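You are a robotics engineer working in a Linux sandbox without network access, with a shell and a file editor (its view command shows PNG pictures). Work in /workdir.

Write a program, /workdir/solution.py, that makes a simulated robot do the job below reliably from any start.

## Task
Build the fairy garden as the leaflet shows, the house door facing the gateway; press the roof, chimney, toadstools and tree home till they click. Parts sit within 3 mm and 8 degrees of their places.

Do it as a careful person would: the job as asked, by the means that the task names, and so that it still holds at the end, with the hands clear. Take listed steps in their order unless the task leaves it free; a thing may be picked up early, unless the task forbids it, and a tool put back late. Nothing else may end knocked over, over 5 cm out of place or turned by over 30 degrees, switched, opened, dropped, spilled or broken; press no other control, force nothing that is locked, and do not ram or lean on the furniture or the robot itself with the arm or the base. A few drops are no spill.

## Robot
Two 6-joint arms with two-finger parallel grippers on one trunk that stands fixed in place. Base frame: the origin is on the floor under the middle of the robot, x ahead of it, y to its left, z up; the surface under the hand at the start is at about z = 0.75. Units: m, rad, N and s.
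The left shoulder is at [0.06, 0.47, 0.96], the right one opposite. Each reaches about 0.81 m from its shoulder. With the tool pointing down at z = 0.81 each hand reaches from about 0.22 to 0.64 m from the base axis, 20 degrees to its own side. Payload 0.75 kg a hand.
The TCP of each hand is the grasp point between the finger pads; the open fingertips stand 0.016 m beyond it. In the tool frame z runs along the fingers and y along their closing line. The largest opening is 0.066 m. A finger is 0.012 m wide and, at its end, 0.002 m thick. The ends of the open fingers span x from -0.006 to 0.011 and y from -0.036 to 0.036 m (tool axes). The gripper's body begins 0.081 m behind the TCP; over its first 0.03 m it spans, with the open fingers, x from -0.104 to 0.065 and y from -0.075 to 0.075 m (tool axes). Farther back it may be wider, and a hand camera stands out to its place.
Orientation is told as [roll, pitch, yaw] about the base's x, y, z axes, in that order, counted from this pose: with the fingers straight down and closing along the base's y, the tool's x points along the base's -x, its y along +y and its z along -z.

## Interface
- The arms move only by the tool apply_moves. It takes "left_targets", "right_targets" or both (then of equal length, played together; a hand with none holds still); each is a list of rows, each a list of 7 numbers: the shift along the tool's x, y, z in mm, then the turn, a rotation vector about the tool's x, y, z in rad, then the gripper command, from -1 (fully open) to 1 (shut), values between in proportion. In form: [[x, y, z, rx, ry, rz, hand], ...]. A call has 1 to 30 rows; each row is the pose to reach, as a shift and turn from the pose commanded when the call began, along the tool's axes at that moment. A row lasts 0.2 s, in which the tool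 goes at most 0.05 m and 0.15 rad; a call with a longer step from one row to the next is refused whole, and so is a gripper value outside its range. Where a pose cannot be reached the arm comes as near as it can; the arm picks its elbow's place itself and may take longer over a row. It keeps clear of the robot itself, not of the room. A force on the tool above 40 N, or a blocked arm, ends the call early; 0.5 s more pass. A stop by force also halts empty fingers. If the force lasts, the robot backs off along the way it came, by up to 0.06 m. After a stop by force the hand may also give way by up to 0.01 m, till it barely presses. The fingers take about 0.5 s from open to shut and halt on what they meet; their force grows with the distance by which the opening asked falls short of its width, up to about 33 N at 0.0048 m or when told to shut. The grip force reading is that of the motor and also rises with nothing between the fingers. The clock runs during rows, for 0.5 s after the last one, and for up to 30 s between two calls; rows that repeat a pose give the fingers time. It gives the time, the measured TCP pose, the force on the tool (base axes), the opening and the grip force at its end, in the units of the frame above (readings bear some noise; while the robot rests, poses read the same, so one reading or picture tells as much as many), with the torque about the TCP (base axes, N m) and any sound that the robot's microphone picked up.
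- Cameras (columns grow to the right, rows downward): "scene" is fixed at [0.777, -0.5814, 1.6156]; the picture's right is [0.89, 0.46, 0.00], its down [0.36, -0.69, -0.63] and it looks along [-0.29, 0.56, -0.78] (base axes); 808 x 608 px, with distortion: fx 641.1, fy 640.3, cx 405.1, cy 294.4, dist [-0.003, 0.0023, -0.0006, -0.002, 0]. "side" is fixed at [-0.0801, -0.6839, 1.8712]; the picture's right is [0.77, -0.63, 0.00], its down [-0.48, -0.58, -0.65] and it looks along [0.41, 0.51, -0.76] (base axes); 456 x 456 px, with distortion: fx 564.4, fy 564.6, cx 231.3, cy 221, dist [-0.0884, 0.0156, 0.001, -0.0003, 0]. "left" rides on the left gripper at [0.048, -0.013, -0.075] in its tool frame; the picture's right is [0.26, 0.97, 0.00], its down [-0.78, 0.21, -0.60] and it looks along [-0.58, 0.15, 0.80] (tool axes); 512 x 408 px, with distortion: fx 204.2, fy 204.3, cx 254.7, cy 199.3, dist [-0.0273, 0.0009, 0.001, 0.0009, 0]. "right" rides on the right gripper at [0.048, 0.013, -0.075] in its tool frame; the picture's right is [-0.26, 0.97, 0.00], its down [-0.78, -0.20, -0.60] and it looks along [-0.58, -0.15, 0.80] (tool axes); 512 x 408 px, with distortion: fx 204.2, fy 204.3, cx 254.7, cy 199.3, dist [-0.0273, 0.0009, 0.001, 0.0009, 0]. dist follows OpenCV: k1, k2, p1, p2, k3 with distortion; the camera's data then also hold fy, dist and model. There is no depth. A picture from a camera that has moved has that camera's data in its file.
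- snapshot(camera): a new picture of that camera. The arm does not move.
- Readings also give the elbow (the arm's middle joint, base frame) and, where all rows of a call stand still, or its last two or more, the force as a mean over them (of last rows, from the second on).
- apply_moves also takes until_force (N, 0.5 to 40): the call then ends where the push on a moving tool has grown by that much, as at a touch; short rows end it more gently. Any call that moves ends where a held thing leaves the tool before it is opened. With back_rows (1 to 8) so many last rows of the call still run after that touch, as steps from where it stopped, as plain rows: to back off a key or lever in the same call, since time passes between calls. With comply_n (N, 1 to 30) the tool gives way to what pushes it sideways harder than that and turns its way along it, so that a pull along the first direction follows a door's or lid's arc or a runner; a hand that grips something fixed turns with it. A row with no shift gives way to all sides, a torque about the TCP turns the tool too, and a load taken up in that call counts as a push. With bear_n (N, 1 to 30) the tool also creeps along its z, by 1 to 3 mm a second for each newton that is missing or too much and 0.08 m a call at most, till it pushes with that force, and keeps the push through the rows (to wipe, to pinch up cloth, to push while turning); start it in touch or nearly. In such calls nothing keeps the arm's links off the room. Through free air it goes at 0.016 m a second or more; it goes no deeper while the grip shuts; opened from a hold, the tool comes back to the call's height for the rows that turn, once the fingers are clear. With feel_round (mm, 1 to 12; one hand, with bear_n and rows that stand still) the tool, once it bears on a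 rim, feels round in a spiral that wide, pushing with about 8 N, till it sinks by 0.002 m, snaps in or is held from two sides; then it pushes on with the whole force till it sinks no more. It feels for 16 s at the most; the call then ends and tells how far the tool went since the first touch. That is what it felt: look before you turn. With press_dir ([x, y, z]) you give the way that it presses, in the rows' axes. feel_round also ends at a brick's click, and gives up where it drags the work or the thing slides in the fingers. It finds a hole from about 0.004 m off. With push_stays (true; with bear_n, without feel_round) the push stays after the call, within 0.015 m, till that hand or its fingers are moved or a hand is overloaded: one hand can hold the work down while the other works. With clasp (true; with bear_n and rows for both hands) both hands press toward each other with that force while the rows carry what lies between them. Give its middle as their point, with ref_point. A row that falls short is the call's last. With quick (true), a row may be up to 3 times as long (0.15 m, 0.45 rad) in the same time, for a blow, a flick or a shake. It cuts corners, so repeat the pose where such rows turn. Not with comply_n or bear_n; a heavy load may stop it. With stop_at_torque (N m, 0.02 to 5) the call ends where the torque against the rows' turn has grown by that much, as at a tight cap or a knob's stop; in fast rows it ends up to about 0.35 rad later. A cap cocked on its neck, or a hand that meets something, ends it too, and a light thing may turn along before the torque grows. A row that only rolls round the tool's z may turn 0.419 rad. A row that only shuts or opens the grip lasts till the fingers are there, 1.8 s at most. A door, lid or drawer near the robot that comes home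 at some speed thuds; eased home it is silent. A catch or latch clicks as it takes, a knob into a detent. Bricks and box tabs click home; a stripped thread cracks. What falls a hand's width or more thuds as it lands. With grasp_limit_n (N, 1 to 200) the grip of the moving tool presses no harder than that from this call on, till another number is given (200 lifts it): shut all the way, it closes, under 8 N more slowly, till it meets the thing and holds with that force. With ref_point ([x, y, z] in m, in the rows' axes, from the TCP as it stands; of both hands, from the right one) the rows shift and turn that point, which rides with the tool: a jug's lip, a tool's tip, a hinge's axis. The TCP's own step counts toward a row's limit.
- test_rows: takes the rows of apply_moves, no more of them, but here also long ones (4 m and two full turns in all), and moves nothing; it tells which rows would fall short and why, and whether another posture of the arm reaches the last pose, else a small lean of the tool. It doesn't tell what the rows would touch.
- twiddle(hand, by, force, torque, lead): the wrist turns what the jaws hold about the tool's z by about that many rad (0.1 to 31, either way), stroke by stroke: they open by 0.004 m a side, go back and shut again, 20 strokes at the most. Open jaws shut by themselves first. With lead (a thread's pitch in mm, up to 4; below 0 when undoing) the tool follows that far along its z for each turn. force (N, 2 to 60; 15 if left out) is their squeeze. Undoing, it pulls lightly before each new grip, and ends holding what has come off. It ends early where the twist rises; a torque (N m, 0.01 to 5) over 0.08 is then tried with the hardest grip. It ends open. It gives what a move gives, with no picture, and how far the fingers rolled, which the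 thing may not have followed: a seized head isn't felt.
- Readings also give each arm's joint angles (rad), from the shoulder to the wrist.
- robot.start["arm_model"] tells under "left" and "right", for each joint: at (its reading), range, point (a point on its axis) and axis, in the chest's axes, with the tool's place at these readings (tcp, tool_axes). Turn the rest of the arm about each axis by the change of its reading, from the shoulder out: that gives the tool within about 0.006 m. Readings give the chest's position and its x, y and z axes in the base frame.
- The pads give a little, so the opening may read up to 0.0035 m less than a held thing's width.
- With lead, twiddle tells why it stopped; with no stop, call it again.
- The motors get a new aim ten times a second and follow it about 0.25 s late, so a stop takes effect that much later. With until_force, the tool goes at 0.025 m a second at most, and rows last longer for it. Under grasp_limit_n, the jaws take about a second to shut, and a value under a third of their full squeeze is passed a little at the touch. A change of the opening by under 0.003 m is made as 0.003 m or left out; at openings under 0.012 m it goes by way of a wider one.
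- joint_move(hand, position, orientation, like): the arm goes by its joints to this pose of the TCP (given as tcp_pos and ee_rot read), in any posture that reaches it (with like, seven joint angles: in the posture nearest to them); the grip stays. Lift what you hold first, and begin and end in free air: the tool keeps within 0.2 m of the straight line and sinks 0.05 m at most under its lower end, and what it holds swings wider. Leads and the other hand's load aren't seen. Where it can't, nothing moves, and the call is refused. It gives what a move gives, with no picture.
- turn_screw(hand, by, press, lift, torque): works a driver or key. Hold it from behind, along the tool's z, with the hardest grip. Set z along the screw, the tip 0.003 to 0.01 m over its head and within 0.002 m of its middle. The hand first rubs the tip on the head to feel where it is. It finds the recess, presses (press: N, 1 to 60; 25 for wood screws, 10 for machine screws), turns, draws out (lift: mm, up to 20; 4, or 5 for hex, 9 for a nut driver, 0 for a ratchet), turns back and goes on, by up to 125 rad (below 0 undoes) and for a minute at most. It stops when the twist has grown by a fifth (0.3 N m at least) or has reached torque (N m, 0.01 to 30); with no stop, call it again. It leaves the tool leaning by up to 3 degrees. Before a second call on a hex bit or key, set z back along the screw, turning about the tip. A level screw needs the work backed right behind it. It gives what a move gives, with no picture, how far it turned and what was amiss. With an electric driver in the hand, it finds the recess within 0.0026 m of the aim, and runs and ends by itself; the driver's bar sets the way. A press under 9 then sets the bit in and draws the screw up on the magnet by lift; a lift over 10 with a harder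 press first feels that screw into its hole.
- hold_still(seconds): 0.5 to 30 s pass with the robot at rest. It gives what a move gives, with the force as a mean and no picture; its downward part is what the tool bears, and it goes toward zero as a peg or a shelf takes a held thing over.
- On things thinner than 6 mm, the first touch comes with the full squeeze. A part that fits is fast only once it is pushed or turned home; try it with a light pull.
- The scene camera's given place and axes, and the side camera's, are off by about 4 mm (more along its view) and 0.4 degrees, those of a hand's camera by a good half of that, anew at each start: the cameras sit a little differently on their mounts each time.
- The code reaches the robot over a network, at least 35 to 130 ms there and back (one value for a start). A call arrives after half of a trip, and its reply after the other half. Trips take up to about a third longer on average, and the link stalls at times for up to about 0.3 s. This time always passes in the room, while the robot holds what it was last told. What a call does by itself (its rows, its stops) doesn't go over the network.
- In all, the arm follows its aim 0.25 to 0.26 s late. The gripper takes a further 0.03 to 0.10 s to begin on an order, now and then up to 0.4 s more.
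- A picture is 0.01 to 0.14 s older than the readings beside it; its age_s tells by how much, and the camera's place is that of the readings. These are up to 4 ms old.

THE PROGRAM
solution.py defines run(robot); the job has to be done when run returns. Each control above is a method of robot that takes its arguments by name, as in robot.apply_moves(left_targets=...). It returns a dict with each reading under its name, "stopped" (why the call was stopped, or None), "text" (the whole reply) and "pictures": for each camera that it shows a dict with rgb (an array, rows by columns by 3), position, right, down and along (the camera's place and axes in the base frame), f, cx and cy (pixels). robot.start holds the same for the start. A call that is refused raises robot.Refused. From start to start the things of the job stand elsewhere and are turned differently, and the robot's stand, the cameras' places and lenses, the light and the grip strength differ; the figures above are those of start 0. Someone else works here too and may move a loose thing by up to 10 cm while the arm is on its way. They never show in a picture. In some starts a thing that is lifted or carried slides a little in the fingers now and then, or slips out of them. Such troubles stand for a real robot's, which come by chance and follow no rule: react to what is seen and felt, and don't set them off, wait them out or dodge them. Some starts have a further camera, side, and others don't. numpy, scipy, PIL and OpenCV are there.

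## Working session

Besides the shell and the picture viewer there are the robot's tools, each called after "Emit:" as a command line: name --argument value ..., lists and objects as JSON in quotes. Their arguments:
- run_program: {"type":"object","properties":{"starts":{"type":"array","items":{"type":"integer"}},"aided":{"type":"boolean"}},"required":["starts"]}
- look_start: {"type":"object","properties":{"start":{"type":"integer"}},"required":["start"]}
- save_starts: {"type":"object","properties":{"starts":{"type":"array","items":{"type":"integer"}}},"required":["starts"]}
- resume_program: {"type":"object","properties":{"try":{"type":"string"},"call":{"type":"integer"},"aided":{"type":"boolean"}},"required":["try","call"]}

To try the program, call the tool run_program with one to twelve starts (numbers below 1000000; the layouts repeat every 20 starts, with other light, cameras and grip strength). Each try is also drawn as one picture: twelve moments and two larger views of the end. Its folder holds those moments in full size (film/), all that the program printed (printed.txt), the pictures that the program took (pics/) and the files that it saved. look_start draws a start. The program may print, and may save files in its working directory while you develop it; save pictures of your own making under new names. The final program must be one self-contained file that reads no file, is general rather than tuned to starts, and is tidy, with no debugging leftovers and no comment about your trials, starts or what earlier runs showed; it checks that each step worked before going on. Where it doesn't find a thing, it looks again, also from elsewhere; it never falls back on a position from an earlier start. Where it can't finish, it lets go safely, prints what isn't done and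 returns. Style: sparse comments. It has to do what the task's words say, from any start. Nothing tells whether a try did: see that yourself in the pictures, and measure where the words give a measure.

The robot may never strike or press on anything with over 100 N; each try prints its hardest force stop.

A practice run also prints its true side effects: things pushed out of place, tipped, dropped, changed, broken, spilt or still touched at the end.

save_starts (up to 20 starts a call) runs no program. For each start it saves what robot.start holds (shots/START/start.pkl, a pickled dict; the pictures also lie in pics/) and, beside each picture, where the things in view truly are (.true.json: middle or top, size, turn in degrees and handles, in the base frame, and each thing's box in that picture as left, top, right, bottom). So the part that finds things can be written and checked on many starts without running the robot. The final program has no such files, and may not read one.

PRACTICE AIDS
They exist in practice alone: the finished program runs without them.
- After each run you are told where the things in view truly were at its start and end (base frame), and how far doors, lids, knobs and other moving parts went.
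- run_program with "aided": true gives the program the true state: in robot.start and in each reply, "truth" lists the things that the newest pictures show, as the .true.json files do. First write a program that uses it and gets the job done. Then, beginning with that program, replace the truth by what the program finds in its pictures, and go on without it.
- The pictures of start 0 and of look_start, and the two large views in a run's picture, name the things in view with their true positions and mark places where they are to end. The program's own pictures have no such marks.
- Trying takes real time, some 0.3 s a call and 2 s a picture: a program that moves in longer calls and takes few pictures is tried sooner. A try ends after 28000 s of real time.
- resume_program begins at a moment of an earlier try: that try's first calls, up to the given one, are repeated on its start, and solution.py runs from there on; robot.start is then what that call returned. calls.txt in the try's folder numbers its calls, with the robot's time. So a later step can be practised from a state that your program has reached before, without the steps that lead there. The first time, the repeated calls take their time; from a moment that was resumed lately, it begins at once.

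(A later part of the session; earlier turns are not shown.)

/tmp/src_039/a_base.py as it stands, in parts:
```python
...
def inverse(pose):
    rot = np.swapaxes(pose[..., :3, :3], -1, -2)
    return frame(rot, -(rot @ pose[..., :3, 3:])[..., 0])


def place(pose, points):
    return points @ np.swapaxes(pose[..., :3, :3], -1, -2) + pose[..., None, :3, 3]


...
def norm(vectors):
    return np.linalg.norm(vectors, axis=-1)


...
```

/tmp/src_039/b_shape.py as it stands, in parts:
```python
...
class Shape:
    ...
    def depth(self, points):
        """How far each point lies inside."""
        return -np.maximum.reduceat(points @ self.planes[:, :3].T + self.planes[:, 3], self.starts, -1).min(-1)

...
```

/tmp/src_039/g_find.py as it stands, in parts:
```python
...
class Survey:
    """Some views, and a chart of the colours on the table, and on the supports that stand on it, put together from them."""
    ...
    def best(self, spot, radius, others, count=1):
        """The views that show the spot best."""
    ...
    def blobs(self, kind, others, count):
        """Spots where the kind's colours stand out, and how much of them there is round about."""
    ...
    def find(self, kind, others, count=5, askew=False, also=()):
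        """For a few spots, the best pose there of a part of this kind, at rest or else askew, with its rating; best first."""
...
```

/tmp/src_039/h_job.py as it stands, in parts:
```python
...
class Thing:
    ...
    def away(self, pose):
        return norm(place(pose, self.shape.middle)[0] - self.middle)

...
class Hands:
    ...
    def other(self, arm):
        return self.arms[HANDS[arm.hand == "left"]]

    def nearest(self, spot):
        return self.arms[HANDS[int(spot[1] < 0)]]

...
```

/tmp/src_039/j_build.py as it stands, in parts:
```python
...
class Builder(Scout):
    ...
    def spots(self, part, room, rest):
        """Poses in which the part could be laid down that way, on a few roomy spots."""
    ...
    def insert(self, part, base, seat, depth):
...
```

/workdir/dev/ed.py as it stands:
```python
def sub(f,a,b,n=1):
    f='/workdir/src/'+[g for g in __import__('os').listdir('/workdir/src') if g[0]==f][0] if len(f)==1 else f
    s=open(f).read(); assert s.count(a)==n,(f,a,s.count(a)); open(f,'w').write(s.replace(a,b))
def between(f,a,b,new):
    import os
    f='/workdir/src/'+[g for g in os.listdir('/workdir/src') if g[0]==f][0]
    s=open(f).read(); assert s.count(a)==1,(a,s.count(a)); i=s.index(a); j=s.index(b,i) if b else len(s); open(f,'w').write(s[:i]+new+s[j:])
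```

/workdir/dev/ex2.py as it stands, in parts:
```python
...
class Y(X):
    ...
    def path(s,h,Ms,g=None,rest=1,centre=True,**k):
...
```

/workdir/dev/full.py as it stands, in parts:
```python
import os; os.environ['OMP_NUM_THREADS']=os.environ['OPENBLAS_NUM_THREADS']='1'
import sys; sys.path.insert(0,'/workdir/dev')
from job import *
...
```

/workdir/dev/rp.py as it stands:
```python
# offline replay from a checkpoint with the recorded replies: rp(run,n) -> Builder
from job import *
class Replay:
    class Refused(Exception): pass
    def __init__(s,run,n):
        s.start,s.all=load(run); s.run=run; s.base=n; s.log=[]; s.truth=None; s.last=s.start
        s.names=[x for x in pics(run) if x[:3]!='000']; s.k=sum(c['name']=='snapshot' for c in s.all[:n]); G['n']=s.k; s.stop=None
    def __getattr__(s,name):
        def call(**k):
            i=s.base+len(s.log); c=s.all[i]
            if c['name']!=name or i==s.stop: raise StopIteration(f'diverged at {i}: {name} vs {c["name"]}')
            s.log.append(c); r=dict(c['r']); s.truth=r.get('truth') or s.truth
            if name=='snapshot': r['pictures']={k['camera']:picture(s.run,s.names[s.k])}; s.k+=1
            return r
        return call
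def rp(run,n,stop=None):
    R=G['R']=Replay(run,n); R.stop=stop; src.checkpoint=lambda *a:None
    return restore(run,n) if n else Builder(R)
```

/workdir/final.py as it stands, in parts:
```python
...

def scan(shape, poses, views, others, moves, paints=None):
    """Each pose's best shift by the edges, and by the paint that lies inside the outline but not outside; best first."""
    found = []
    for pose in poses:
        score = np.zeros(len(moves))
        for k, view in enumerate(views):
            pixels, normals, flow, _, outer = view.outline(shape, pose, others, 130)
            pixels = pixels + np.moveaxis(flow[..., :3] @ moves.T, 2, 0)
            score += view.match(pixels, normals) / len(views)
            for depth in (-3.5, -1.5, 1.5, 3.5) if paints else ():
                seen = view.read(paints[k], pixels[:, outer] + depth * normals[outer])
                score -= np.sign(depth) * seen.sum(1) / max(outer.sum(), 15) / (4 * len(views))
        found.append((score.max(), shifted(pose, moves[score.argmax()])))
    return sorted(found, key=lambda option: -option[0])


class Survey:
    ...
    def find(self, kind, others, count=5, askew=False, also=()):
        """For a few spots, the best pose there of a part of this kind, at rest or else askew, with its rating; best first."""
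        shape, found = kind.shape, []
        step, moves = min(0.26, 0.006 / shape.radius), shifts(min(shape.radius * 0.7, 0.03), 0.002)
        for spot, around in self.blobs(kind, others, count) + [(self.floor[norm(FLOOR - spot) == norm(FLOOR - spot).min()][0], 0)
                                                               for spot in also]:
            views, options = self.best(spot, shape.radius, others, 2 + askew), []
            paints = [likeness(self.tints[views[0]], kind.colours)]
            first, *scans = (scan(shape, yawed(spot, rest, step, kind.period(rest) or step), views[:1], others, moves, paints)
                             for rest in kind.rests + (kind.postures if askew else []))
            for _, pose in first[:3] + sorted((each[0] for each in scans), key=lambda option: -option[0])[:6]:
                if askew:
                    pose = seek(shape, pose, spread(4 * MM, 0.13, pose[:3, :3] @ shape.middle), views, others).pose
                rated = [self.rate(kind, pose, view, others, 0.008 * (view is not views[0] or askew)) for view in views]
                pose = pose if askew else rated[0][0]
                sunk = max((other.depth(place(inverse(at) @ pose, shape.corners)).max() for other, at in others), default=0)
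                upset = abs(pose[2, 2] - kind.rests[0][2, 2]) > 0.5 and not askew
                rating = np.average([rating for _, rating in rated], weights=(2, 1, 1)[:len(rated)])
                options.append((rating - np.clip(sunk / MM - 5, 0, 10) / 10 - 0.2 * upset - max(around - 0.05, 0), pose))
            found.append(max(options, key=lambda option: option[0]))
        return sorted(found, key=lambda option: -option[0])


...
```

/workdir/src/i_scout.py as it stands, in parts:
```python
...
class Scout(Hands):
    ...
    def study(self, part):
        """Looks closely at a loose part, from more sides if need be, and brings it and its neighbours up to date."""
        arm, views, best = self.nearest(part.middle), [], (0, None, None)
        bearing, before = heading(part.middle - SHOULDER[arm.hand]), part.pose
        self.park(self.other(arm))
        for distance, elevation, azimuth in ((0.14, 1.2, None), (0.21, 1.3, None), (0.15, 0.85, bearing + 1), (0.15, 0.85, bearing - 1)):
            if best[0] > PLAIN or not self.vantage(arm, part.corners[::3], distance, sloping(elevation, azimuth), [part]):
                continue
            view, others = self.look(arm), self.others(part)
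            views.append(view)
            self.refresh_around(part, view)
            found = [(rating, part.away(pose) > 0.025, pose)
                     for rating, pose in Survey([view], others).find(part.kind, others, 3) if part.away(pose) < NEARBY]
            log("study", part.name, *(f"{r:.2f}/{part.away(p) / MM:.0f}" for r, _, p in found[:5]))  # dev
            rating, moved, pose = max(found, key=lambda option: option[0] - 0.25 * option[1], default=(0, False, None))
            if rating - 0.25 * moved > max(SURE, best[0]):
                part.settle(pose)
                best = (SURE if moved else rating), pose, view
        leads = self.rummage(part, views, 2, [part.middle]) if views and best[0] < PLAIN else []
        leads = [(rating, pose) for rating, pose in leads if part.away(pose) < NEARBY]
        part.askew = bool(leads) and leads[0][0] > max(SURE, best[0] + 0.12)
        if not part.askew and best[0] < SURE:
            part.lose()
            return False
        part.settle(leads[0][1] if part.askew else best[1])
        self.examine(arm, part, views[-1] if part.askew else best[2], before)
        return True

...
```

```bash
cd /workdir; grep -n "MISHAP\|study\|found\|rummage\|bay\|pick\|DROP\|drop" runs/039_start179/dev.txt | cut -c1-190 | head -120; cat dev/t11.py; ls runs/039_start179 | head -50
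```

```text
3:  36 p16  found roof 1.98 [459.5 -144.0 750.4] 0.36 0.63
4:  36 p16  found red cap 1.88 [285.0 5.0 750.0] 0.39 1.48
5:  36 p16  found square stone 1.56 [576.2 -171.8 750.0] 1.00 0.64
6:  36 p16  found three-sided stone 1.38 [394.2 -85.5 749.9] 1.94 0.61
7:  36 p16  found flower pot 1.87 [561.9 -223.7 749.6] 0.93 1.23
8:  36 p16  found tree 1.30 [433.3 567.3 754.3] 78.51 1.29
9:  36 p16  found house 1.40 [285.2 -283.5 748.9] 0.56
10:  36 p16  found round stone 1.15 [634.0 -172.0 750.0] 0.22 0.72
11:  36 p16  found block 1.59 [630.4 -108.5 751.1] 1.45 1.55
12:  36 p16  found orange cap 1.55 [461.4 -74.7 750.1] 0.04 0.84
13:  36 p16  found chimney 1.20 [711.6 188.5 755.3] 84.27 0.67
14:  36 p16  found tall stalk 1.06 [339.8 126.7 757.3] 89.84 1.06
15:  36 p16  found short stalk 0.83 [358.2 36.1 757.4] 90.31
16:  38 p17  study tall stalk 0.01/42
17:  40 p18  study tall stalk 1.08/1 1.06/1 0.33/22
18:  42 p19  study tall stalk 0.90/1 0.26/46 0.21/47
19:  44 p20  study tall stalk 0.80/1 0.79/1 0.41/16
20:  44 p20  rummage tall stalk 0.99 [363.4 111.9 758.4] 91.17 0.84 [363.5 111.9 758.8] 89.58 0.34 [365.9 48.4 765.2] 60.20
23:  48 p22  study short stalk 0.85/5 0.27/60
24:  50 p23  study short stalk 0.76/4 0.16/82
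25:  52 p24  study short stalk 0.28/105 0.26/25 0.06/59
26:  54 p25  study short stalk 0.68/4 0.24/44 0.11/34
27:  54 p25  rummage short stalk 0.82 [375.4 22.1 755.3] 92.94 0.36 [307.4 4.1 769.2] 11.92 0.30 [333.4 164.6 761.7] 53.56
28:  92 p43  found short stalk 0.96 [385.6 5.6 757.0] 89.69
29:  92 p43  bay [543.8 92.2 750.0] [360.0 20.0 750.0] 10.53 ['three-sided stone', 'tall stalk', 'short stalk', 'red cap', 'orange cap']
30:  95 p44  study three-sided stone 1.24/4
35: 107 p45  pick three-sided stone right tilt 2.64 off [0.4 -0.4 0.4 3.1 -1.4 5.4] width 23.10 24.60
37: 119 p46  study tall stalk 0.49/7 0.11/55
38: 121 p47  study tall stalk 0.57/8 0.48/9 0.10/62
39: 123 p48  study tall stalk 0.34/54 0.12/43 -0.03/25
40: 125 p49  study tall stalk 0.81/1 0.80/2 0.42/16
41: 125 p49  rummage tall stalk 0.93 [363.6 112.0 758.8] 90.21 0.66 [365.8 110.4 758.9] 89.27 0.18 [375.7 60.7 759.3] 80.86
46: 137 p50  pick tall stalk left tilt 5.77 off [0.1 -1.7 0.1 4.7 1.2 -1.9] width 13.50 14.80
48: 148 p51  study short stalk 0.17/48 0.02/45 0.01/81
49: 150 p52  study short stalk 0.82/2 0.27/73 0.18/56
50: 152 p53  study short stalk 0.23/16 0.06/68
51: 154 p54  study short stalk 0.68/2 0.26/114 0.16/27
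52: 154 p54  rummage short stalk 0.74 [374.0 21.9 758.6] 88.88 0.51 [649.1 -39.1 771.4] 11.14 0.06 [320.1 -1.1 761.7] 56.52
53: 154 p54  MISHAP the short stalk isn't where it was
54: 159 p54  bay [543.8 92.2 750.0] [360.0 20.0 750.0] 6.03 ['red cap', 'orange cap']
55: 161 p55  study red cap 1.88/2
60: 175 p56  pick red cap right tilt 0.05 off [0.4 1.6 1.7 -3.7 1.5 -2.8] width 38.70 40.00
62: 188 p57  study orange cap 1.39/6
66: 200 p58  pick orange cap right tilt 4.69 off [1.1 -0.3 0.3 0.9 -3.0 -1.3] width 28.90 29.60
72: 252 p70  study round stone 1.51/7
75: 265 p71  pick round stone right tilt 22.64 off [-2.1 -0.4 0.1 -1.0 -8.9 1.8] width 23.10 24.00
76: 269 p71  DROP round stone [355.4 42.9 852.0]
77: 269 p71  MISHAP dropped on purpose
78: 282 p75  rummage round stone 1.55 [355.5 42.6 784.3] 95.55 1.55 [355.5 42.6 784.3] 95.55 0.68 [447.8 -34.3 783.0] 45.35
79: 284 p76  study round stone
80: 286 p77  study round stone
81: 288 p78  study round stone
82: 290 p79  study round stone
83: 290 p79  rummage round stone 1.29 [355.4 43.1 784.9] 95.96 1.28 [355.4 43.2 785.0] 96.29 0.71 [392.1 -189.6 770.0] 66.06
84: 292 p80  study round stone
85: 294 p81  study round stone
86: 296 p82  study round stone
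87: 298 p83  study round stone
88: 298 p83  rummage round stone 1.45 [356.0 42.7 785.0] 92.99 1.41 [355.2 43.2 784.6] 85.17 0.34 [524.5 86.7 760.1] 89.91
92: 312 p84  pick round stone right tilt 51.07 off [0.1 0.6 0.4 3.3 -0.6 -11.6] width 22.40 24.00
94: 324 p85  study round stone 1.49/6
97: 337 p86  pick round stone right tilt 19.42 off [-1.4 0.0 -0.0 -1.7 -3.6 -1.5] width 22.90 24.00
105: 362 p93  study square stone 1.48/1 0.63/49
108: 375 p94  pick square stone right tilt 14.21 off [-1.4 0.2 -0.3 -3.4 -1.3 7.6] width 21.10 22.00
116: 401 p101 study three-sided stone 1.31/4 0.66/120
119: 414 p102 pick three-sided stone right tilt 0.80 off [1.0 0.2 1.1 1.6 3.2 4.4] width 23.40 24.60
127: 441 p109 study house 1.42/3 0.41/30
132: 458 p112 pick house right tilt 14.37 off [-1.5 0.5 1.5 0.4 5.5 -1.3] width 47.60 46.00
147: 496 p121 study roof 1.78/7
150: 508 p122 pick roof right tilt 20.37 off [-0.6 0.5 1.4 -3.5 1.7 9.4] width 56.60 58.00
164: 536 p129 study chimney 1.31/1 0.33/125
169: 549 p130 pick chimney left tilt 45.36 off [-2.9 -5.7 -0.7 -141.4 63.8 -14.8] width 26.70 26.70
171: 561 p131 study chimney 1.38/1 0.57/82 0.47/80
174: 574 p132 pick chimney left tilt 28.94 off [0.1 -0.4 -1.7 4.3 0.4 2.1] width 13.70 14.80
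184: 601 p139 study tall stalk 0.34/72 0.25/73
185: 603 p140 study tall stalk 0.37/14 0.07/78
186: 605 p141 study tall stalk 0.66/97 0.50/3 0.19/86
187: 607 p142 study tall stalk 0.92/2 0.31/19
188: 607 p142 rummage tall stalk 0.97 [267.7 212.2 757.9] 90.91 0.68 [416.6 -135.9 768.6] 85.76 0.65 [245.5 -16.4 797.0] 117.59
192: 620 p143 pick tall stalk left tilt 24.96 off [0.2 -1.7 -1.1 -1.2 -1.5 -0.6] width 13.50 14.80
204: 656 p153 rummage short stalk 0.83 [383.4 26.3 807.2] 16.23 0.67 [454.2 -14.7 787.6] 98.36 0.61 [451.5 15.3 795.1] 77.91
205: 659 p154 study short stalk
206: 661 p155 study short stalk
207: 663 p156 study short stalk
208: 665 p157 study short stalk 0.27/127
209: 665 p157 rummage short stalk 0.90 [385.6 40.0 801.2] 173.07 0.60 [458.3 1.4 785.9] 85.76 0.48 [512.8 -23.5 753.1] 77.11
214: 673 p161 study short stalk
215: 675 p162 study short stalk 0.40/125
216: 677 p163 study short stalk
217: 679 p164 study short stalk
218: 679 p164 rummage short stalk 0.64 [395.3 25.6 786.5] 89.98 0.41 [319.1 -128.3 758.2] 88.35 0.08 [414.0 -241.5 768.5] 143.86
219: 679 p164 MISHAP the short stalk isn't where it was
220: 693 p168 rummage short stalk 0.67 [442.1 -26.0 793.5] 129.92 0.65 [388.9 37.0 793.4] 46.08 0.54 [566.0 -248.5 765.4] 45.57
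221: 695 p169 study short stalk
222: 697 p170 study short stalk
223: 699 p171 study short stalk 0.07/89
224: 701 p172 study short stalk 0.15/81
225: 701 p172 rummage short stalk 1.18 [421.6 -26.8 808.1] 2.36 0.66 [230.7 26.6 790.7] 108.86 0.66 [235.8 -21.1 790.2] 62.88
228: 705 p174 study short stalk
229: 707 p175 study short stalk
230: 709 p176 study short stalk
231: 711 p177 study short stalk
232: 711 p177 rummage short stalk 0.70 [247.5 -65.7 770.9] 83.62 0.69 [420.9 -26.9 797.8] 177.17 0.57 [318.0 112.0 788.5] 94.25
233: 711 p177 MISHAP the short stalk isn't where it was
234: 726 p181 rummage short stalk 0.76 [421.8 -26.4 795.5] 179.12 0.56 [567.2 -249.8 763.4] 46.41 0.55 [374.0 117.6 786.3] 80.01
235: 728 p182 study short stalk 0.14/84
236: 730 p183 study short stalk 0.08/125
237: 732 p184 study short stalk 0.07/125
238: 734 p185 study short stalk
239: 734 p185 rummage short stalk 0.98 [421.5 -26.6 807.6] 1.65 0.59 [437.2 76.7 788.1] 86.59 0.55 [330.3 103.6 788.9] 94.48
241: 736 p186 study short stalk 0.32/87
242: 738 p187 study short stalk
243: 741 p188 study short stalk
244: 743 p189 study short stalk
245: 743 p189 rummage short stalk 0.86 [421.2 -26.3 810.2] 179.78 0.61 [267.7 96.3 794.1] 93.38 0.53 [336.3 116.3 787.7] 86.11
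252: 762 p192 pick short stalk right tilt 1.23 off [1.1 1.2 1.0 3.9 5.5 3.1] width 13.70 14.80
273: 803 p202 MISHAP the short stalk doesn't sit right
274: 813 p203 study short stalk
275: 815 p204 study short stalk 0.68/51 0.13/109
276: 817 p205 study short stalk
# replay a run from a checkpoint, printing where each Mishap is raised
from rp import *
import traceback
run,n,stop=sys.argv[1],int(sys.argv[2]),int(sys.argv[3])
B=rp(run,n,stop)
old=Mishap.__init__
def init(s,*a):
    print('RAISE',a,[f'{f.name}:{f.lineno}' for f in traceback.extract_stack()[-7:-1]]); Exception.__init__(s,*a)
Mishap.__init__=init
try:
    if n==0: B.begin(); B.build()
    else:
        B.moored=B.moored; name=[l for l in open(f'/workdir/runs/{run}/dev.txt') if l.startswith(f'{n:4d} ') and '=====' in l][-1].split('===== ')[1].split(' clock')[0]
        k=[s[0] for s in STEPS].index(name) if name!='review' else None
        if k is None: B.persist(3,B.review)
        else:
            for name,_,base,seat,depth,_ in STEPS[k:]:
                if name in B.undone() and base not in B.undone(): B.persist(4,B.install,B.named[name],B.named[base],seat,depth*MM)
except StopIteration as e: print(e)
calls.txt
dev.txt
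extra.pkl
film
film.png
fits.pkl
log.pkl
pics
printed.txt
solution.py
state_250.pkl
state_359.pkl
state_398.pkl
state_438.pkl
state_493.pkl
state_533.pkl
state_598.pkl
state_646.pkl
state_964.pkl
```

```bash
cd /workdir; cat dev/job.py dev/drops.py dev/assemble.py; cat src/f_room.py
```

```text
from rec import *
import src,traceback,copy,resource
G={'n':0,'fits':[],'views':{},'R':None,'f':None}
def fmt(a):
    if isinstance(a,np.ndarray): return '['+' '.join(f'{v:.1f}' for v in a.ravel())+']'
    return f'{a:.2f}' if isinstance(a,(float,np.floating)) else str(a).replace('np.float64','').replace('np.float32','')
def log(*a):
    R=G['R']
    print(f"{R.base+len(R.log):4d} p{G['n']:<3d}" if R else '',*map(fmt,a),file=G['f'] or sys.stdout,flush=True)
def looked(view): G['n']+=1; view.number=G['n']
def fitted(thing,views,start,fit):
    G['fits'].append((thing.name,[(getattr(v,'number',0),v.pose.copy()) for v in views],start.copy(),fit.pose,fit.score,fit.count,fit.surprise))
def report(B,part):
    R=G['R']
    if not R or not R.truth: return ''
    s=[t for t in R.truth if t['name']=='garden saucer']; c=[t for t in R.truth if t['name']==TRUE.get(part.name,'fence panel' if 'fence' in part.name else None)]
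    if not s or not c: return ''
    mine=place(inverse(B.saucer.pose),part.middle)[0]; S=tpose(s[0])
    t=min(c,key=lambda t:norm(place(inverse(S),np.array(t['centre']))[0]-mine))
    return f"| true-est {fmt((place(inverse(S),np.array(t['centre']))[0]-mine)*1000)} yaw {(t['yaw']-s[0]['yaw']+180)%360-180:.0f} tilt {t['tilt']} z {(t['foot_top_z'][0]-TABLE)*1000:.1f}"
class P(pickle.Pickler):
    def persistent_id(s,o):
        if o is G['R']: return 'R'
        return NAMES.get(id(o))
class U(pickle.Unpickler):
    def persistent_load(s,k): return G['R'] if k=='R' else eval(k,vars(src))
NAMES={}
for k,v in vars(src).items():
    if isinstance(v,(Kind,Shape)): NAMES[id(v)]=k
    if isinstance(v,Kind): NAMES[id(v.shape)]=k+'.shape'
def checkpoint(B,name):
    R=G['R']; n=R.base+len(R.log); log('=====',name,'clock',R.last.get('clock'),'cpu',round(time.process_time())); P(open(f'state_{n}.pkl','wb')).dump(B)
def restore(run,n):
    B=U(open(f'/workdir/runs/{run}/state_{n}.pkl','rb')).load()
    for k,v in dict(lost=False,upset=False,moored=B.saucer.middle,mishaps=0,queue=list(B.arms.values())).items(): B.__dict__.setdefault(k,v)
    B.__dict__.setdefault('overview',[]); B.__dict__.setdefault('tried',[])
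    for t in B.things:
        for k,v in dict(askew=False,trust=2,ends=0.0,pressed=0,last=None,missed=False,checked=t.name in B.__dict__.get('done',()),clicks=any(s[0]==t.name and s[-1] for s in STEPS)).items(): t.__dict__.setdefault(k,v)
    for a in B.arms.values(): a.__dict__.setdefault('clicks',0)
    for v in B.overview: v.__dict__.setdefault('blind',np.zeros(v.image.shape[:2],bool))
    return B
for k in ('log','looked','fitted','report','checkpoint'): setattr(src,k,globals()[k])
class Rec2(Rec):
    def __getattr__(s,name):
        def call(**k):
            if name!='snapshot' and s.last.get('clock',0)>G.get('cap',2100): raise TimeoutError('cap')
            r=getattr(s.r,name)(**k)
            if 'clock' in r: s.last=strip(r)
            s.learn(r); s.log.append(dict(name=name,k=k,r=strip(r)))
            if r.get('stopped'): log('STOP',r['stopped'])
            for key in r:
                if key not in s.keys and not any(w in key for w in ('truth','joints allow','taken','mean force','stopped in','stops so far')): log('   #',key,r[key])
            return r
        return call
def judge(T):
    """differences of the true end state from the plan"""
    if not T: return ''
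    S=tpose([t for t in T if t['name']=='garden saucer'][0]); yaw=np.degrees(heading(S[:3,0])); bad=[]; P={'saucer':np.eye(4)}
    H=[.779,.779,.779,.798,.837,.861,.799,.79,.83,.811,.79,.817,.79,.79,.79,.808]
    for (n,k,b,seat,*_),h in zip(STEPS,H):
        P[n]=P[b]@seat; c=[t for t in T if t['name']==TRUE.get(n,'fence panel' if 'fence' in n else None)]
        if not c: bad.append(n+'?') if n!='tree' else 0; continue
        d=lambda t:place(inverse(S),np.array(t['centre']))[0][:2]-P[n][:2,3]
        t=min(c,key=lambda t:norm(d(t))); dy=(t['yaw']-yaw+180)%360-180
        if norm(d(t))>(0.0065 if 'three' in n else 0.003) or abs(t['centre'][2]-h)>0.0015 or t['tilt']>4 or n=='house' and not -7<=dy<=7.5 or n=='gateway' and abs(dy)>8: bad.append(f"{n} {(d(t)/MM).round()} dz {(t['centre'][2]-h)/MM:.0f} tilt {t['tilt']} yaw {dy:.0f}")
    return 'OK' if not bad else 'BAD '+'; '.join(bad)
def main(robot,body,resume=None):
    cv2.setNumThreads(1); R=G['R']=Rec2(robot); G['f']=open('dev.txt','w')
    try:
        if resume:
            R.base=resume[1]; B=restore(*resume)
            for a in B.arms.values(): a.note(robot.start)
        else: B=Builder(R)
        body(B)
    except Exception: log('CRASH',traceback.format_exc()); print(traceback.format_exc()[-300:])
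    finally:
        try: R.snapshot(camera='scene'); log('JUDGE',judge(R.truth),'| undone',B.undone())
        except Exception: log('nojudge',traceback.format_exc()[-200:])
        log('END clock',R.last.get('clock'),'cpu',round(time.process_time()),'MB',resource.getrusage(0).ru_maxrss//1024); R.dump(); pickle.dump(G['fits'],open('fits.pkl','wb'))
from job import *
def step(B,name,tries=4):
    st=[s for s in STEPS if s[0]==name][0]; checkpoint(B,name); return B.persist(tries,B.install,B.named[name],B.named[st[2]],st[3],st[4]*MM)
def topple(B,name,tilt):
    """lays the part down in a bad way, as a drop might"""
    p=B.named[name]; checkpoint(B,'topple '+name); B.mind_saucer()
    poses=list(B.spots(p,B.room(p),resting(p.shape,tipped(tilt))))
    if p.kind in (FENCE,GATEWAY):
        st=[s for s in STEPS if s[0]==name][0]; B.take(p,B.saucer.pose@st[3]); a=p.base
        pose=frame(about(X,0.5)@p.pose[:3,:3],poses[0][:3,3]+0.04*Z); B.travel(a,solve(a.hand,pose@inverse(p.seat)))
        a.fingers(OPEN); p.lose(); B.upset=True; return
    goal=poses[0]
    for _ in range(3):
        B.take(p,goal)
        if p.base: break
    B.put(p,poses); p.lose(); B.upset=True
def scenario(B,k):
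    B.begin(); B.persist(5,B.mind_saucer)
    if k==0:
        step(B,'fence 1'); B.persist(1,topple,B,'fence 2',90); step(B,'fence 2'); B.persist(1,topple,B,'gateway',90); step(B,'gateway')
    if k==1:
        step(B,'tall stalk'); B.persist(1,topple,B,'red cap',180); step(B,'red cap'); step(B,'flower pot')
    if k==2:
        step(B,'house'); B.persist(1,topple,B,'roof',135); step(B,'roof')
    B.end()
def chancy(B,chance,seed,most=99):
    """opens the fingers at a random point of some carries"""
    rng=np.random.default_rng(seed); old=Arm.follow; left=[most]
    def follow(self,path,**k):
        if B.held(self) and len(path)>=5 and not k and left[0]>0 and rng.random()<chance:
            left[0]-=1; n=rng.integers(2,len(path)); old(self,path[:n],learn=0); w=self.width; self.fingers(w+0.012); self.fingers(0)
            log('DROP',B.held(self)[0].name,self.pose[:3,3]/MM); raise Slip('dropped on purpose')
        return old(self,path,**k)
    Arm.follow=follow
def spoil(B,degrees):
    B.begin(); B.persist(5,B.mind_saucer)
    for n in ('house','roof','chimney'): step(B,n)
    B.persist(2,B.twist,B.named['roof'],np.radians(degrees)); B.persist(3,B.review); step(B,'house'); B.persist(3,B.review); B.end()
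def fences(B,seed,names=('fence 1','fence 2','fence 3','gateway'),chance=0.45,most=3):
    B.begin(); B.persist(5,B.mind_saucer); chancy(B,chance,seed,most)
    for n in names: step(B,n)
    for n in names:
        if not B.named[n].home: step(B,n)
    B.end()
import glob,re
out=''.join(open(f).read() for f in sorted(glob.glob('/workdir/src/[a-z]_*.py')))
out='\n'.join(l for l in out.split('\n') if not l.rstrip().endswith('# dev'))
open('/workdir/final.py','w').write(out); compile(out,'final','exec'); print(len(out.split('\n')),'lines; longest',max(map(len,out.split('\n'))))


# ---------------------------------------------------------------- planning

ORIGIN, CELLS, MARGINS = np.array([0.0, -0.85]), (1000, 1600), np.array([1, 4, 9])
FURNITURE = [box((0, 0.183), (-0.85, 0.75), [TABLE + 0.085]), box((0, 1), (0.6, 0.75), [2]), box((0.88, 1), (-0.85, 0.75), [2])]
# joint, sign, where it begins to be awkward, where it gives out, the cost there
JOINT_LIMITS = np.array([(1, 1, 1.0, 1.21, 1.2), (2, -1, -1.0, -0.52, 1), (2, 1, 2.4, 2.75, 1), (3, 1, 1.2, 2.4, 1), (3, -1, 1.2, 2.4, 1),
                         (4, -1, -0.75, -0.15, 1.8), (4, -1, -0.33, -0.15, 14), (4, 1, 1.95, 2.14, 1), (5, 1, 1.7, 2.9, 1),
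                         (5, -1, 1.7, 2.9, 1)])
BLOCKED, BACK = 20.0, 0.04
PARKED = {hand: solve(hand, pointing([0.3, side * 0.36, 0.98], -side * 0.4, 0.1)) for hand, side in zip(HANDS, (1, -1))}


def strain(q):
    """How awkward a posture is, by the joints' limits and the wrist's nearness to the trunk; infinite where it can't be had."""
    joint, sign, soft, hard, worst = JOINT_LIMITS.T
    reach = UPPER * np.sin(q[..., 1:2] + BEND) + FORE * np.sin(q[..., 1:2] + q[..., 2:3])
    trunk = np.hypot(SHOULDER["left"][0] + reach * np.cos(q[..., :1]), SHOULDER["left"][1] - reach * np.sin(np.abs(q[..., :1])))
    share = np.concatenate([(q[..., joint.astype(int)] * sign - soft) / (hard - soft), (0.19 - trunk) / 0.055], -1)
    share = np.nan_to_num(share, nan=2)
    return np.sum(np.where(share < 1, np.r_[worst, 1] * np.maximum(share, 0) ** 2 + 50 * np.maximum(share - 0.9, 0), np.inf), -1)


def bulk(hand, q, opening, load=np.zeros((0, 3)), every=1):
    """Points over the forearm, the gripper and its load."""
    points, _, tool = links(hand, q)
    spine = points[..., 2:3, :] + np.linspace(0, 1, 8)[:, None] * (points[..., 3:4, :] - points[..., 2:3, :])
    return np.concatenate([place(tool, np.vstack([skin(opening)[::every], load])),
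                           *(spine + 0.033 * way for way in (X, -X, Y, -Y, -Z))], -2)


class Room:
    """Height maps in mm of convex solids, widened by each of the margins; and the tool's poses that have been tried."""

    def __init__(self, solids, tried=()):
        self.tried = np.reshape(tried, (-1, 4, 4))
        maps = [np.zeros(CELLS, np.int16) for _ in MARGINS]
        for solid in sorted([*solids, *FURNITURE], key=lambda points: points[:, 2].max()):
            hull = cv2.convexHull(np.round((solid[:, :2] - ORIGIN) / MM).astype(np.int32)[:, ::-1].copy())
            top = max(round((solid[:, 2].max() - TABLE) / MM), 0)
            for heights, margin in zip(maps, MARGINS):
                cv2.fillConvexPoly(heights, hull, top)
                cv2.polylines(heights, [hull], True, top, int(2 * margin))
        self.maps = cv2.merge(maps)

    def sunk(self, points):
        """How many mm the points lie under the surface, for each margin."""
        row, column = (np.clip((points[..., k] - ORIGIN[k]) / MM + 0.5, 0, CELLS[k] - 1).astype(int) for k in range(2))
        return self.maps[row, column] - ((points[..., 2:] - TABLE) / MM).astype(np.float32)

    def crowding(self, tools, openings):
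        care = np.clip(-SKIN[:, 2:] / 0.04, 0, 1) * MARGINS
        sunk = self.sunk(place(tools, skin(openings))) + care.astype(np.float32)
        tight, near, far = sunk.max(-2).T
        blocked = BLOCKED + tight + 0.2 * np.sum(sunk[..., 0] > 1, -1)
        return np.where(tight > 1, blocked, 0) + np.clip(near / 4, 0, 1) + 0.4 * np.clip(far / 4, 0, 1)

    def staleness(self, tools):
        """What was tried on the same spot and left the work undone is better done another way."""
        apart = np.sum((tools[:, None] - self.tried) ** 2 / np.array([0.2, 0.2, 0.2, 0.0003]), (2, 3))
        return 2.5 * np.exp(-apart).sum(1)


def opening_for(width):
    return np.minimum(width + 13 * MM, OPEN)


def backed(tools, by):
    return tools @ frame(pos=-by * Z)


def tool_costs(hand, tools, openings, room):
    """For each of the tool's poses, the cost of coming along the fingers and leaving upward, or the reverse."""
    costs = np.full(tools.shape[:-2], np.inf)
    upright = (np.abs(tools[..., 2, 1]) < 0.48) & (tools[..., 2, 2] < -0.4)
    tools, openings = tools[upright], np.broadcast_to(openings, costs.shape)[upright]
    cost = np.max([strain(solve(hand, spot)) for spot in (tools, backed(tools, BACK), shifted(tools, 0.025 * Z))], 0)
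    cost += 0.8 * np.arccos(np.clip(-tools[:, 2, 2], -1, 1)) ** 2 + 4 * np.abs(tools[:, 2, 1])
    able = np.flatnonzero(cost < np.inf)
    for chunk in np.array_split(able, len(able) // 200 + 1) if len(able) else ():
        cost[chunk] += room.crowding(tools[chunk], openings[chunk]) + room.staleness(tools[chunk])
    costs[upright] = cost
    return costs


def grasp_costs(hand, kind, pose, room):
    grasps, widths, shallow = kind.grasps
    return tool_costs(hand, pose @ grasps, opening_for(widths), room) + shallow / 2


class Move:
    """A hand's grasp of a part; the tool comes to it off by the slant.

    The part then goes to its place, or to one of the spots, or to the meeting: its pose there and the other hand's move."""

    def __init__(self, cost, hand=None, grasp=None, width=0.0, opening=None, slant=np.eye(4)):
        self.cost, self.hand, self.grasp, self.width, self.slant = cost, hand, grasp, width, slant
        self.opening = opening or opening_for(width)
        self.spots = self.meeting = None


def plain_move(hand, kind, taking, leaving):
    """The best grasp, given the grasps' costs where the part is taken and where it is left."""
    total = taking + (leaving.min(0) if kind.even else leaving)
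    turn_index, variant = np.unravel_index(total.argmin(), total.shape)
    grasps, widths, _ = kind.grasps
    return Move(total.min(), hand, grasps[turn_index, variant], widths[variant])


def wedged_move(hand, kind, pose, taking, room):
    """For a part that lies hard against something: searches round the plain grasps, with less opening."""
    random, count = np.random.default_rng(0), 1500
    grasps, widths, _ = kind.grasps
    options = np.argwhere(taking <= min(np.sort(taking, None)[:400].max(), 1e6))
    if not len(options):
        return Move(np.inf)
    options, knobs = options[random.integers(len(options), size=count)], np.zeros((count, 7))
    for scatter in (0.8, 0.4, 0.25, 0.15):
        knobs = np.clip(knobs + scatter * random.normal(size=knobs.shape), -1, 1)
        plain, width = grasps[tuple(options.T)], widths[options[:, 1]]
        opening = np.minimum(width + (9 + 4 * knobs[:, 6]) * MM, OPEN)
        shift = np.c_[3.5 * MM * knobs[:, 0], ((opening - width) / 2 - 1.5 * MM) * knobs[:, 1], MM * (knobs[:, 2] - 1)]
        slant = frame(turn(0.14 * knobs[:, 3:6]), shift + 0.011 * Z) @ frame(pos=-0.011 * Z)
        costs = tool_costs(hand, pose @ plain @ slant, opening, room) + 0.3 * np.sum(knobs[:, :6] ** 2, 1) - 0.3 * knobs[:, 6]
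        best = np.argsort(costs)[np.arange(count) % 20]
        options, knobs = options[best], knobs[best]
    return Move(costs[best[0]], hand, plain[best[0]], width[best[0]], opening[best[0]], slant[best[0]])


def apart(tools, widths, other_widths):
    """Whether grippers at these poses, told in another gripper's axes, keep clear of it while both open and shut."""
    points = place(tools, skin(widths + 6 * MM))
    aside = np.abs(points[..., 1]) - other_widths[:, None] / 2
    folded = np.stack([points[..., 0], aside - np.clip(aside - MM, 0, 7 * MM), points[..., 2]], -1)
    return np.array([max(FINGER.depth(a).max() + 3 * MM, BODY.depth(b).max() + 10 * MM) < 0 for a, b in zip(folded, points)], bool)


def passing_move(hands, kind, taking, leaving, room):
    """For a part that has to be turned over: the first hand takes it, and the second takes it over in the air."""
    random, count = np.random.default_rng(0), 12000
    grasps, widths, _ = kind.grasps
    costs = np.array([taking, np.broadcast_to(leaving.min(0) if kind.even else leaving, leaving.shape)]).reshape(2, -1)
    grasps, widths = grasps.reshape(-1, 4, 4), np.tile(widths, len(grasps))
    pairs = np.array([random.choice(np.flatnonzero(each <= each.min() + 2), count) for each in costs])
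    pairs = pairs[:, np.sum(grasps[pairs[0], :3, 2] * grasps[pairs[1], :3, 2], 1) < 0.05][:, :400]
    for a, b in ((0, 1), (1, 0)):
        pairs = pairs[:, apart(inverse(grasps[pairs[a]]) @ grasps[pairs[b]], widths[pairs[b]], widths[pairs[a]])]
    if not pairs.size:
        return Move(np.inf)
    # the first tool's x, y, z, azimuth, tilt and roll
    middle, extent = np.array([0.45, 0, 0.97, 0, 0.9, 0]), np.array([0.15, 0.25, 0.09, 3.2, 0.9, 3.2])
    pairs, knobs = pairs[:, random.integers(pairs.shape[1], size=count)], random.uniform(-1, 1, (count, 6))
    for scatter in (0, 0.2, 0.1, 0.05):
        knobs = np.clip(knobs + scatter * random.normal(size=knobs.shape), -1, 1)
        values = middle + knobs * extent
        poses = pointing(values[:, :3], *values[:, 3:].T) @ inverse(grasps[pairs[0]])
        total = 0.3 * knobs[:, 2] + 3 * (room.sunk(values[:, None, :3] * (1, 1, 0) + level(polygon(0.04, 6), TABLE))[..., 2] > 0).mean(1)
        for hand, each, chosen in zip(hands, costs, pairs):
            tools = poses @ grasps[chosen]
            total += each[chosen] + np.maximum(strain(solve(hand, tools)), strain(solve(hand, backed(tools, 0.06))))
            total += np.clip(room.sunk(place(tools, skin(OPEN)[::25]))[..., 2].max(1) + 30, 0, None)
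        best = np.argsort(total)[np.arange(count // 3) % 40]
        pairs, knobs = pairs[:, best], knobs[best]
    give, take = (Move(total.min(), hand, grasps[k], widths[k]) for hand, k in zip(hands, pairs[:, 0]))
    give.meeting = poses[best[0]], take
    return give


def raking(shape, pose, room):
    """Where the fingertips get lowest behind a part, to draw it the way that is clearest: cost, hand, tool's pose, way."""
    random, count = np.random.default_rng(0), 8000
    corners, middle, ways = place(pose, shape.corners), place(pose, shape.middle)[0], level(polygon(1, 24), 0)
    swept = corners * (1, 1, 0) + (TABLE + 0.005) * Z + np.array([6, 12, 20, 30])[:, None, None, None] * MM * ways[:, None]
    outward = unit(middle - SHOULDER["left" if middle[1] > 0 else "right"])
    way = ways[np.argmin((room.sunk(swept) > 0).mean((0, 2, 3)) + 0.01 * ways @ outward)]
    tips = middle * (1, 1, 0) - np.outer(random.uniform(0, ((middle - corners) @ way).max() + 0.008, count), way)
    tips[:, 2] = random.uniform(TABLE + 0.004, corners[:, 2].max(), count)
    turned = pointing(tips, random.uniform(0, 2 * np.pi, count), random.uniform(-0.9, 0.9, count))
    tools = turned @ frame(about(X, random.uniform(-0.3, 0.3, count))) @ frame(pos=(-PAD, 0, -TIP))
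    points = place(inverse(pose) @ tools, skin(0)[SKIN[:, 2] > -0.005])
    tools = tools[np.array([shape.depth(each).max() for each in points]) < 1.5 * MM]
    costs = np.array([tool_costs(hand, tools, 0, room) + strain(solve(hand, shifted(tools, 0.02 * way + 0.03 * Z))) for hand in HANDS])
    height = place(tools, skin(0))[..., 2].min(1) - corners[:, 2].max()
    hand, best = np.unravel_index(np.argmin(costs + 1500 * height), costs.shape)
    return costs[hand, best], HANDS[hand], tools[best], way


def raised(hand, q, by):
    """The tool that much higher, leaning outward as far as the reach demands."""
    _, axes, tool = links(hand, q)
    options = solve(hand, frame(about(axes[1], -np.arange(0, 0.7, 0.07)) @ tool[:3, :3], tool[:3, 3] + by * Z))
    able = options[strain(options) < max(1.5, strain(q) + 0.1)]
    return able[0] if len(able) else q - by / 0.5 * np.eye(6)[1]


def route(arm, goal, room, neighbour, load):
    """Joint angles that lead up, across and down to the goal, as low as keeps clear of the room and the other arm.

    The risk, which comes first, sums by how many mm the margins are infringed along the way."""
    hand, best = arm.hand, (np.inf, None, None)
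    ends, outward = np.array([arm.joints, goal]), np.eye(6)[0] * (0.3 if hand == "left" else -0.3)
    lowest = bulk(hand, ends, arm.width, load)[..., 2].min(-1) - TABLE
    for detour, height in product(range(4), (0, 0.05, 0.075, 0.1, 0.13, 0.17, 0.22)):
        up, down = (raised(hand, q, height - low) if height > low + 0.005 else q for q, low in zip(ends, lowest))
        stops = [ends[0], up, *([], [down + outward], [up + outward], [PARKED[hand]])[detour], down, goal]
        legs, risk = [], 0.0
        for k, (start, end) in enumerate(zip(stops, stops[1:])):
            if norm(end - start) > 1e-6:
                legs.append(arm.between(start, end))
                points = bulk(hand, np.linspace(start, end, 2 * len(legs[-1]) + 1)[1:], arm.width, load, 2)
                sunk = room.sunk(points).max(1)
                risk += np.clip(sunk[:, 2] + 15 if 0 < k < len(stops) - 2 else sunk[:, 0], 0, 20).sum()
                near = np.maximum(0.028 - neighbour.query(points[:, ::3], distance_upper_bound=0.028)[0].min(1), 0)
                risk += np.sum((near / 0.003) ** 2)
        path = np.vstack(legs or [goal])
        best = min(best, (risk + 0.3 * len(path), risk, path), key=lambda option: option[0])
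        if risk == 0:
            break
    return best[1:]
```

```bash
cd /workdir/dev; export OMP_NUM_THREADS=1; cat > /tmp/e1.py <<'EOF'
import sys; sys.path.insert(0,'/workdir/dev')
from ed import *
sub('g','''def scan(shape, poses, views''','''def overlap(shape, pose, others):
    """How deep the shape reaches into any of the others; its middle counts twice."""
    depths = (other.depth(place(inverse(at) @ pose, np.vstack([shape.corners, shape.middle]))) for other, at in others)
    return max((max(each.max(), 2 * each[-1]) for each in depths), default=0)


def scan(shape, poses, views''')
sub('g','''                sunk = max((other.depth(place(inverse(at) @ pose, shape.corners)).max() for other, at in others), default=0)
''','''                sunk = np.clip(overlap(shape, pose, others) / MM - 5, 0, 10)
''')
sub('g','''rating - np.clip(sunk / MM - 5, 0, 10) / 10 - 0.2''','''rating - sunk / 10 - 0.2''')
sub('g','''        for spot, around in self.blobs(kind, others, count) + [(self.floor[norm(FLOOR - spot) == norm(FLOOR - spot).min()][0], 0)
                                                               for spot in also]:
''','''        spots = self.blobs(kind, others, count)
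        for spot in also:
            spots.append((self.floor.reshape(-1, 3)[norm(FLOOR - spot).argmin()], 0))
        for spot, around in spots:
''')
sub('i','''        arm, views, best = self.nearest(part.middle), [], (0, None, None)
''','''        arm, views, best, glimpses = self.nearest(part.middle), [], (0, None, None), 0
''')
sub('i','''            found = [(rating, part.away(pose) > 0.025, pose)
                     for rating, pose in Survey([view], others).find(part.kind, others, 3) if part.away(pose) < NEARBY]
''','''            found = Survey([view], others).find(part.kind, others, 3, also=[part.middle])
            found = [(rating, part.away(pose) > 0.025, pose) for rating, pose in found if part.away(pose) < NEARBY]
''')
sub('i','''            if rating - 0.25 * moved > max(SURE, best[0]):
''','''            glimpses += rating > LIKELY and not moved
            if rating - 0.25 * moved > max(SURE if moved else LIKELY, best[0]):
''')
sub('i','''        if not part.askew and best[0] < SURE:
''','''        if not part.askew and best[0] < SURE and glimpses < 2:
''')
EOF
python /tmp/e1.py; cat rp.py; time python t11.py 039_start179 0 56 2>&1 | cut -c1-200 | tail -40
```

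```text
# offline replay from a checkpoint with the recorded replies: rp(run,n) -> Builder
from job import *
class Replay:
    class Refused(Exception): pass
    def __init__(s,run,n):
        s.start,s.all=load(run); s.run=run; s.base=n; s.log=[]; s.truth=None; s.last=s.start
        s.names=[x for x in pics(run) if x[:3]!='000']; s.k=sum(c['name']=='snapshot' for c in s.all[:n]); G['n']=s.k; s.stop=None
    def __getattr__(s,name):
        def call(**k):
            i=s.base+len(s.log); c=s.all[i]
            if c['name']!=name or i==s.stop: raise StopIteration(f'diverged at {i}: {name} vs {c["name"]}')
            s.log.append(c); r=dict(c['r']); s.truth=r.get('truth') or s.truth
            if name=='snapshot': r['pictures']={k['camera']:picture(s.run,s.names[s.k])}; s.k+=1
            return r
        return call
def rp(run,n,stop=None):
    R=G['R']=Replay(run,n); R.stop=stop; src.checkpoint=lambda *a:None
    return restore(run,n) if n else Builder(R)
  36 p16  rack 0.62
  36 p16  leaflet 0.63
  36 p16  found roof 1.98 [459.5 -144.0 750.4] 0.36 0.63
  36 p16  found red cap 1.88 [285.0 5.0 750.0] 0.39 1.48
  36 p16  found square stone 1.56 [576.2 -171.8 750.0] 1.00 0.64
  36 p16  found three-sided stone 1.38 [394.2 -85.5 749.9] 1.94 0.61
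  36 p16  found flower pot 1.87 [561.9 -223.7 749.6] 0.93 1.23
  36 p16  found tree 1.30 [433.3 567.3 754.3] 78.51 1.29
  36 p16  found house 1.40 [285.2 -283.5 748.9] 0.56
  36 p16  found round stone 1.15 [634.0 -172.0 750.0] 0.22 0.72
  36 p16  found block 1.59 [630.4 -108.5 751.1] 1.45 1.55
  36 p16  found orange cap 1.55 [461.4 -74.7 750.1] 0.04 0.84
  36 p16  found chimney 1.20 [711.6 188.5 755.3] 84.27 0.67
  36 p16  found tall stalk 1.06 [339.8 126.7 757.3] 89.84 1.06
  36 p16  found short stalk 0.83 [358.2 36.1 757.4] 90.31
  38 p17  study tall stalk 0.88/1 0.01/42
  40 p18  study tall stalk 1.17/0 1.08/0 1.06/0 0.33/21
  40 p18    ends 0.05 0.63 0.58
  42 p19    ends 0.16 0.55 0.44
  44 p20  study short stalk 0.67/4 0.21/70 0.17/111 0.10/79
  46 p21  study short stalk 0.50/19 0.27/64 0.08/126
  48 p22  study short stalk 0.87/3 0.85/3 0.27/63
  50 p23  study short stalk 0.79/1 0.76/1 0.16/87
  50 p23  rummage short stalk 0.80 [374.9 22.4 756.1] 85.55 0.78 [374.9 22.2 756.1] 85.71 0.28 [313.7 1.3 762.4] 38.10
  50 p23    ends 0.10 0.54 0.44
  50 p23  bay [543.8 92.2 750.0] [360.0 20.0 750.0] 10.53 ['three-sided stone', 'tall stalk', 'short stalk', 'red cap', 'orange cap']
diverged at 51: apply_moves vs snapshot
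real	0m35.620s
user	0m35.320s
sys	0m0.226s
```

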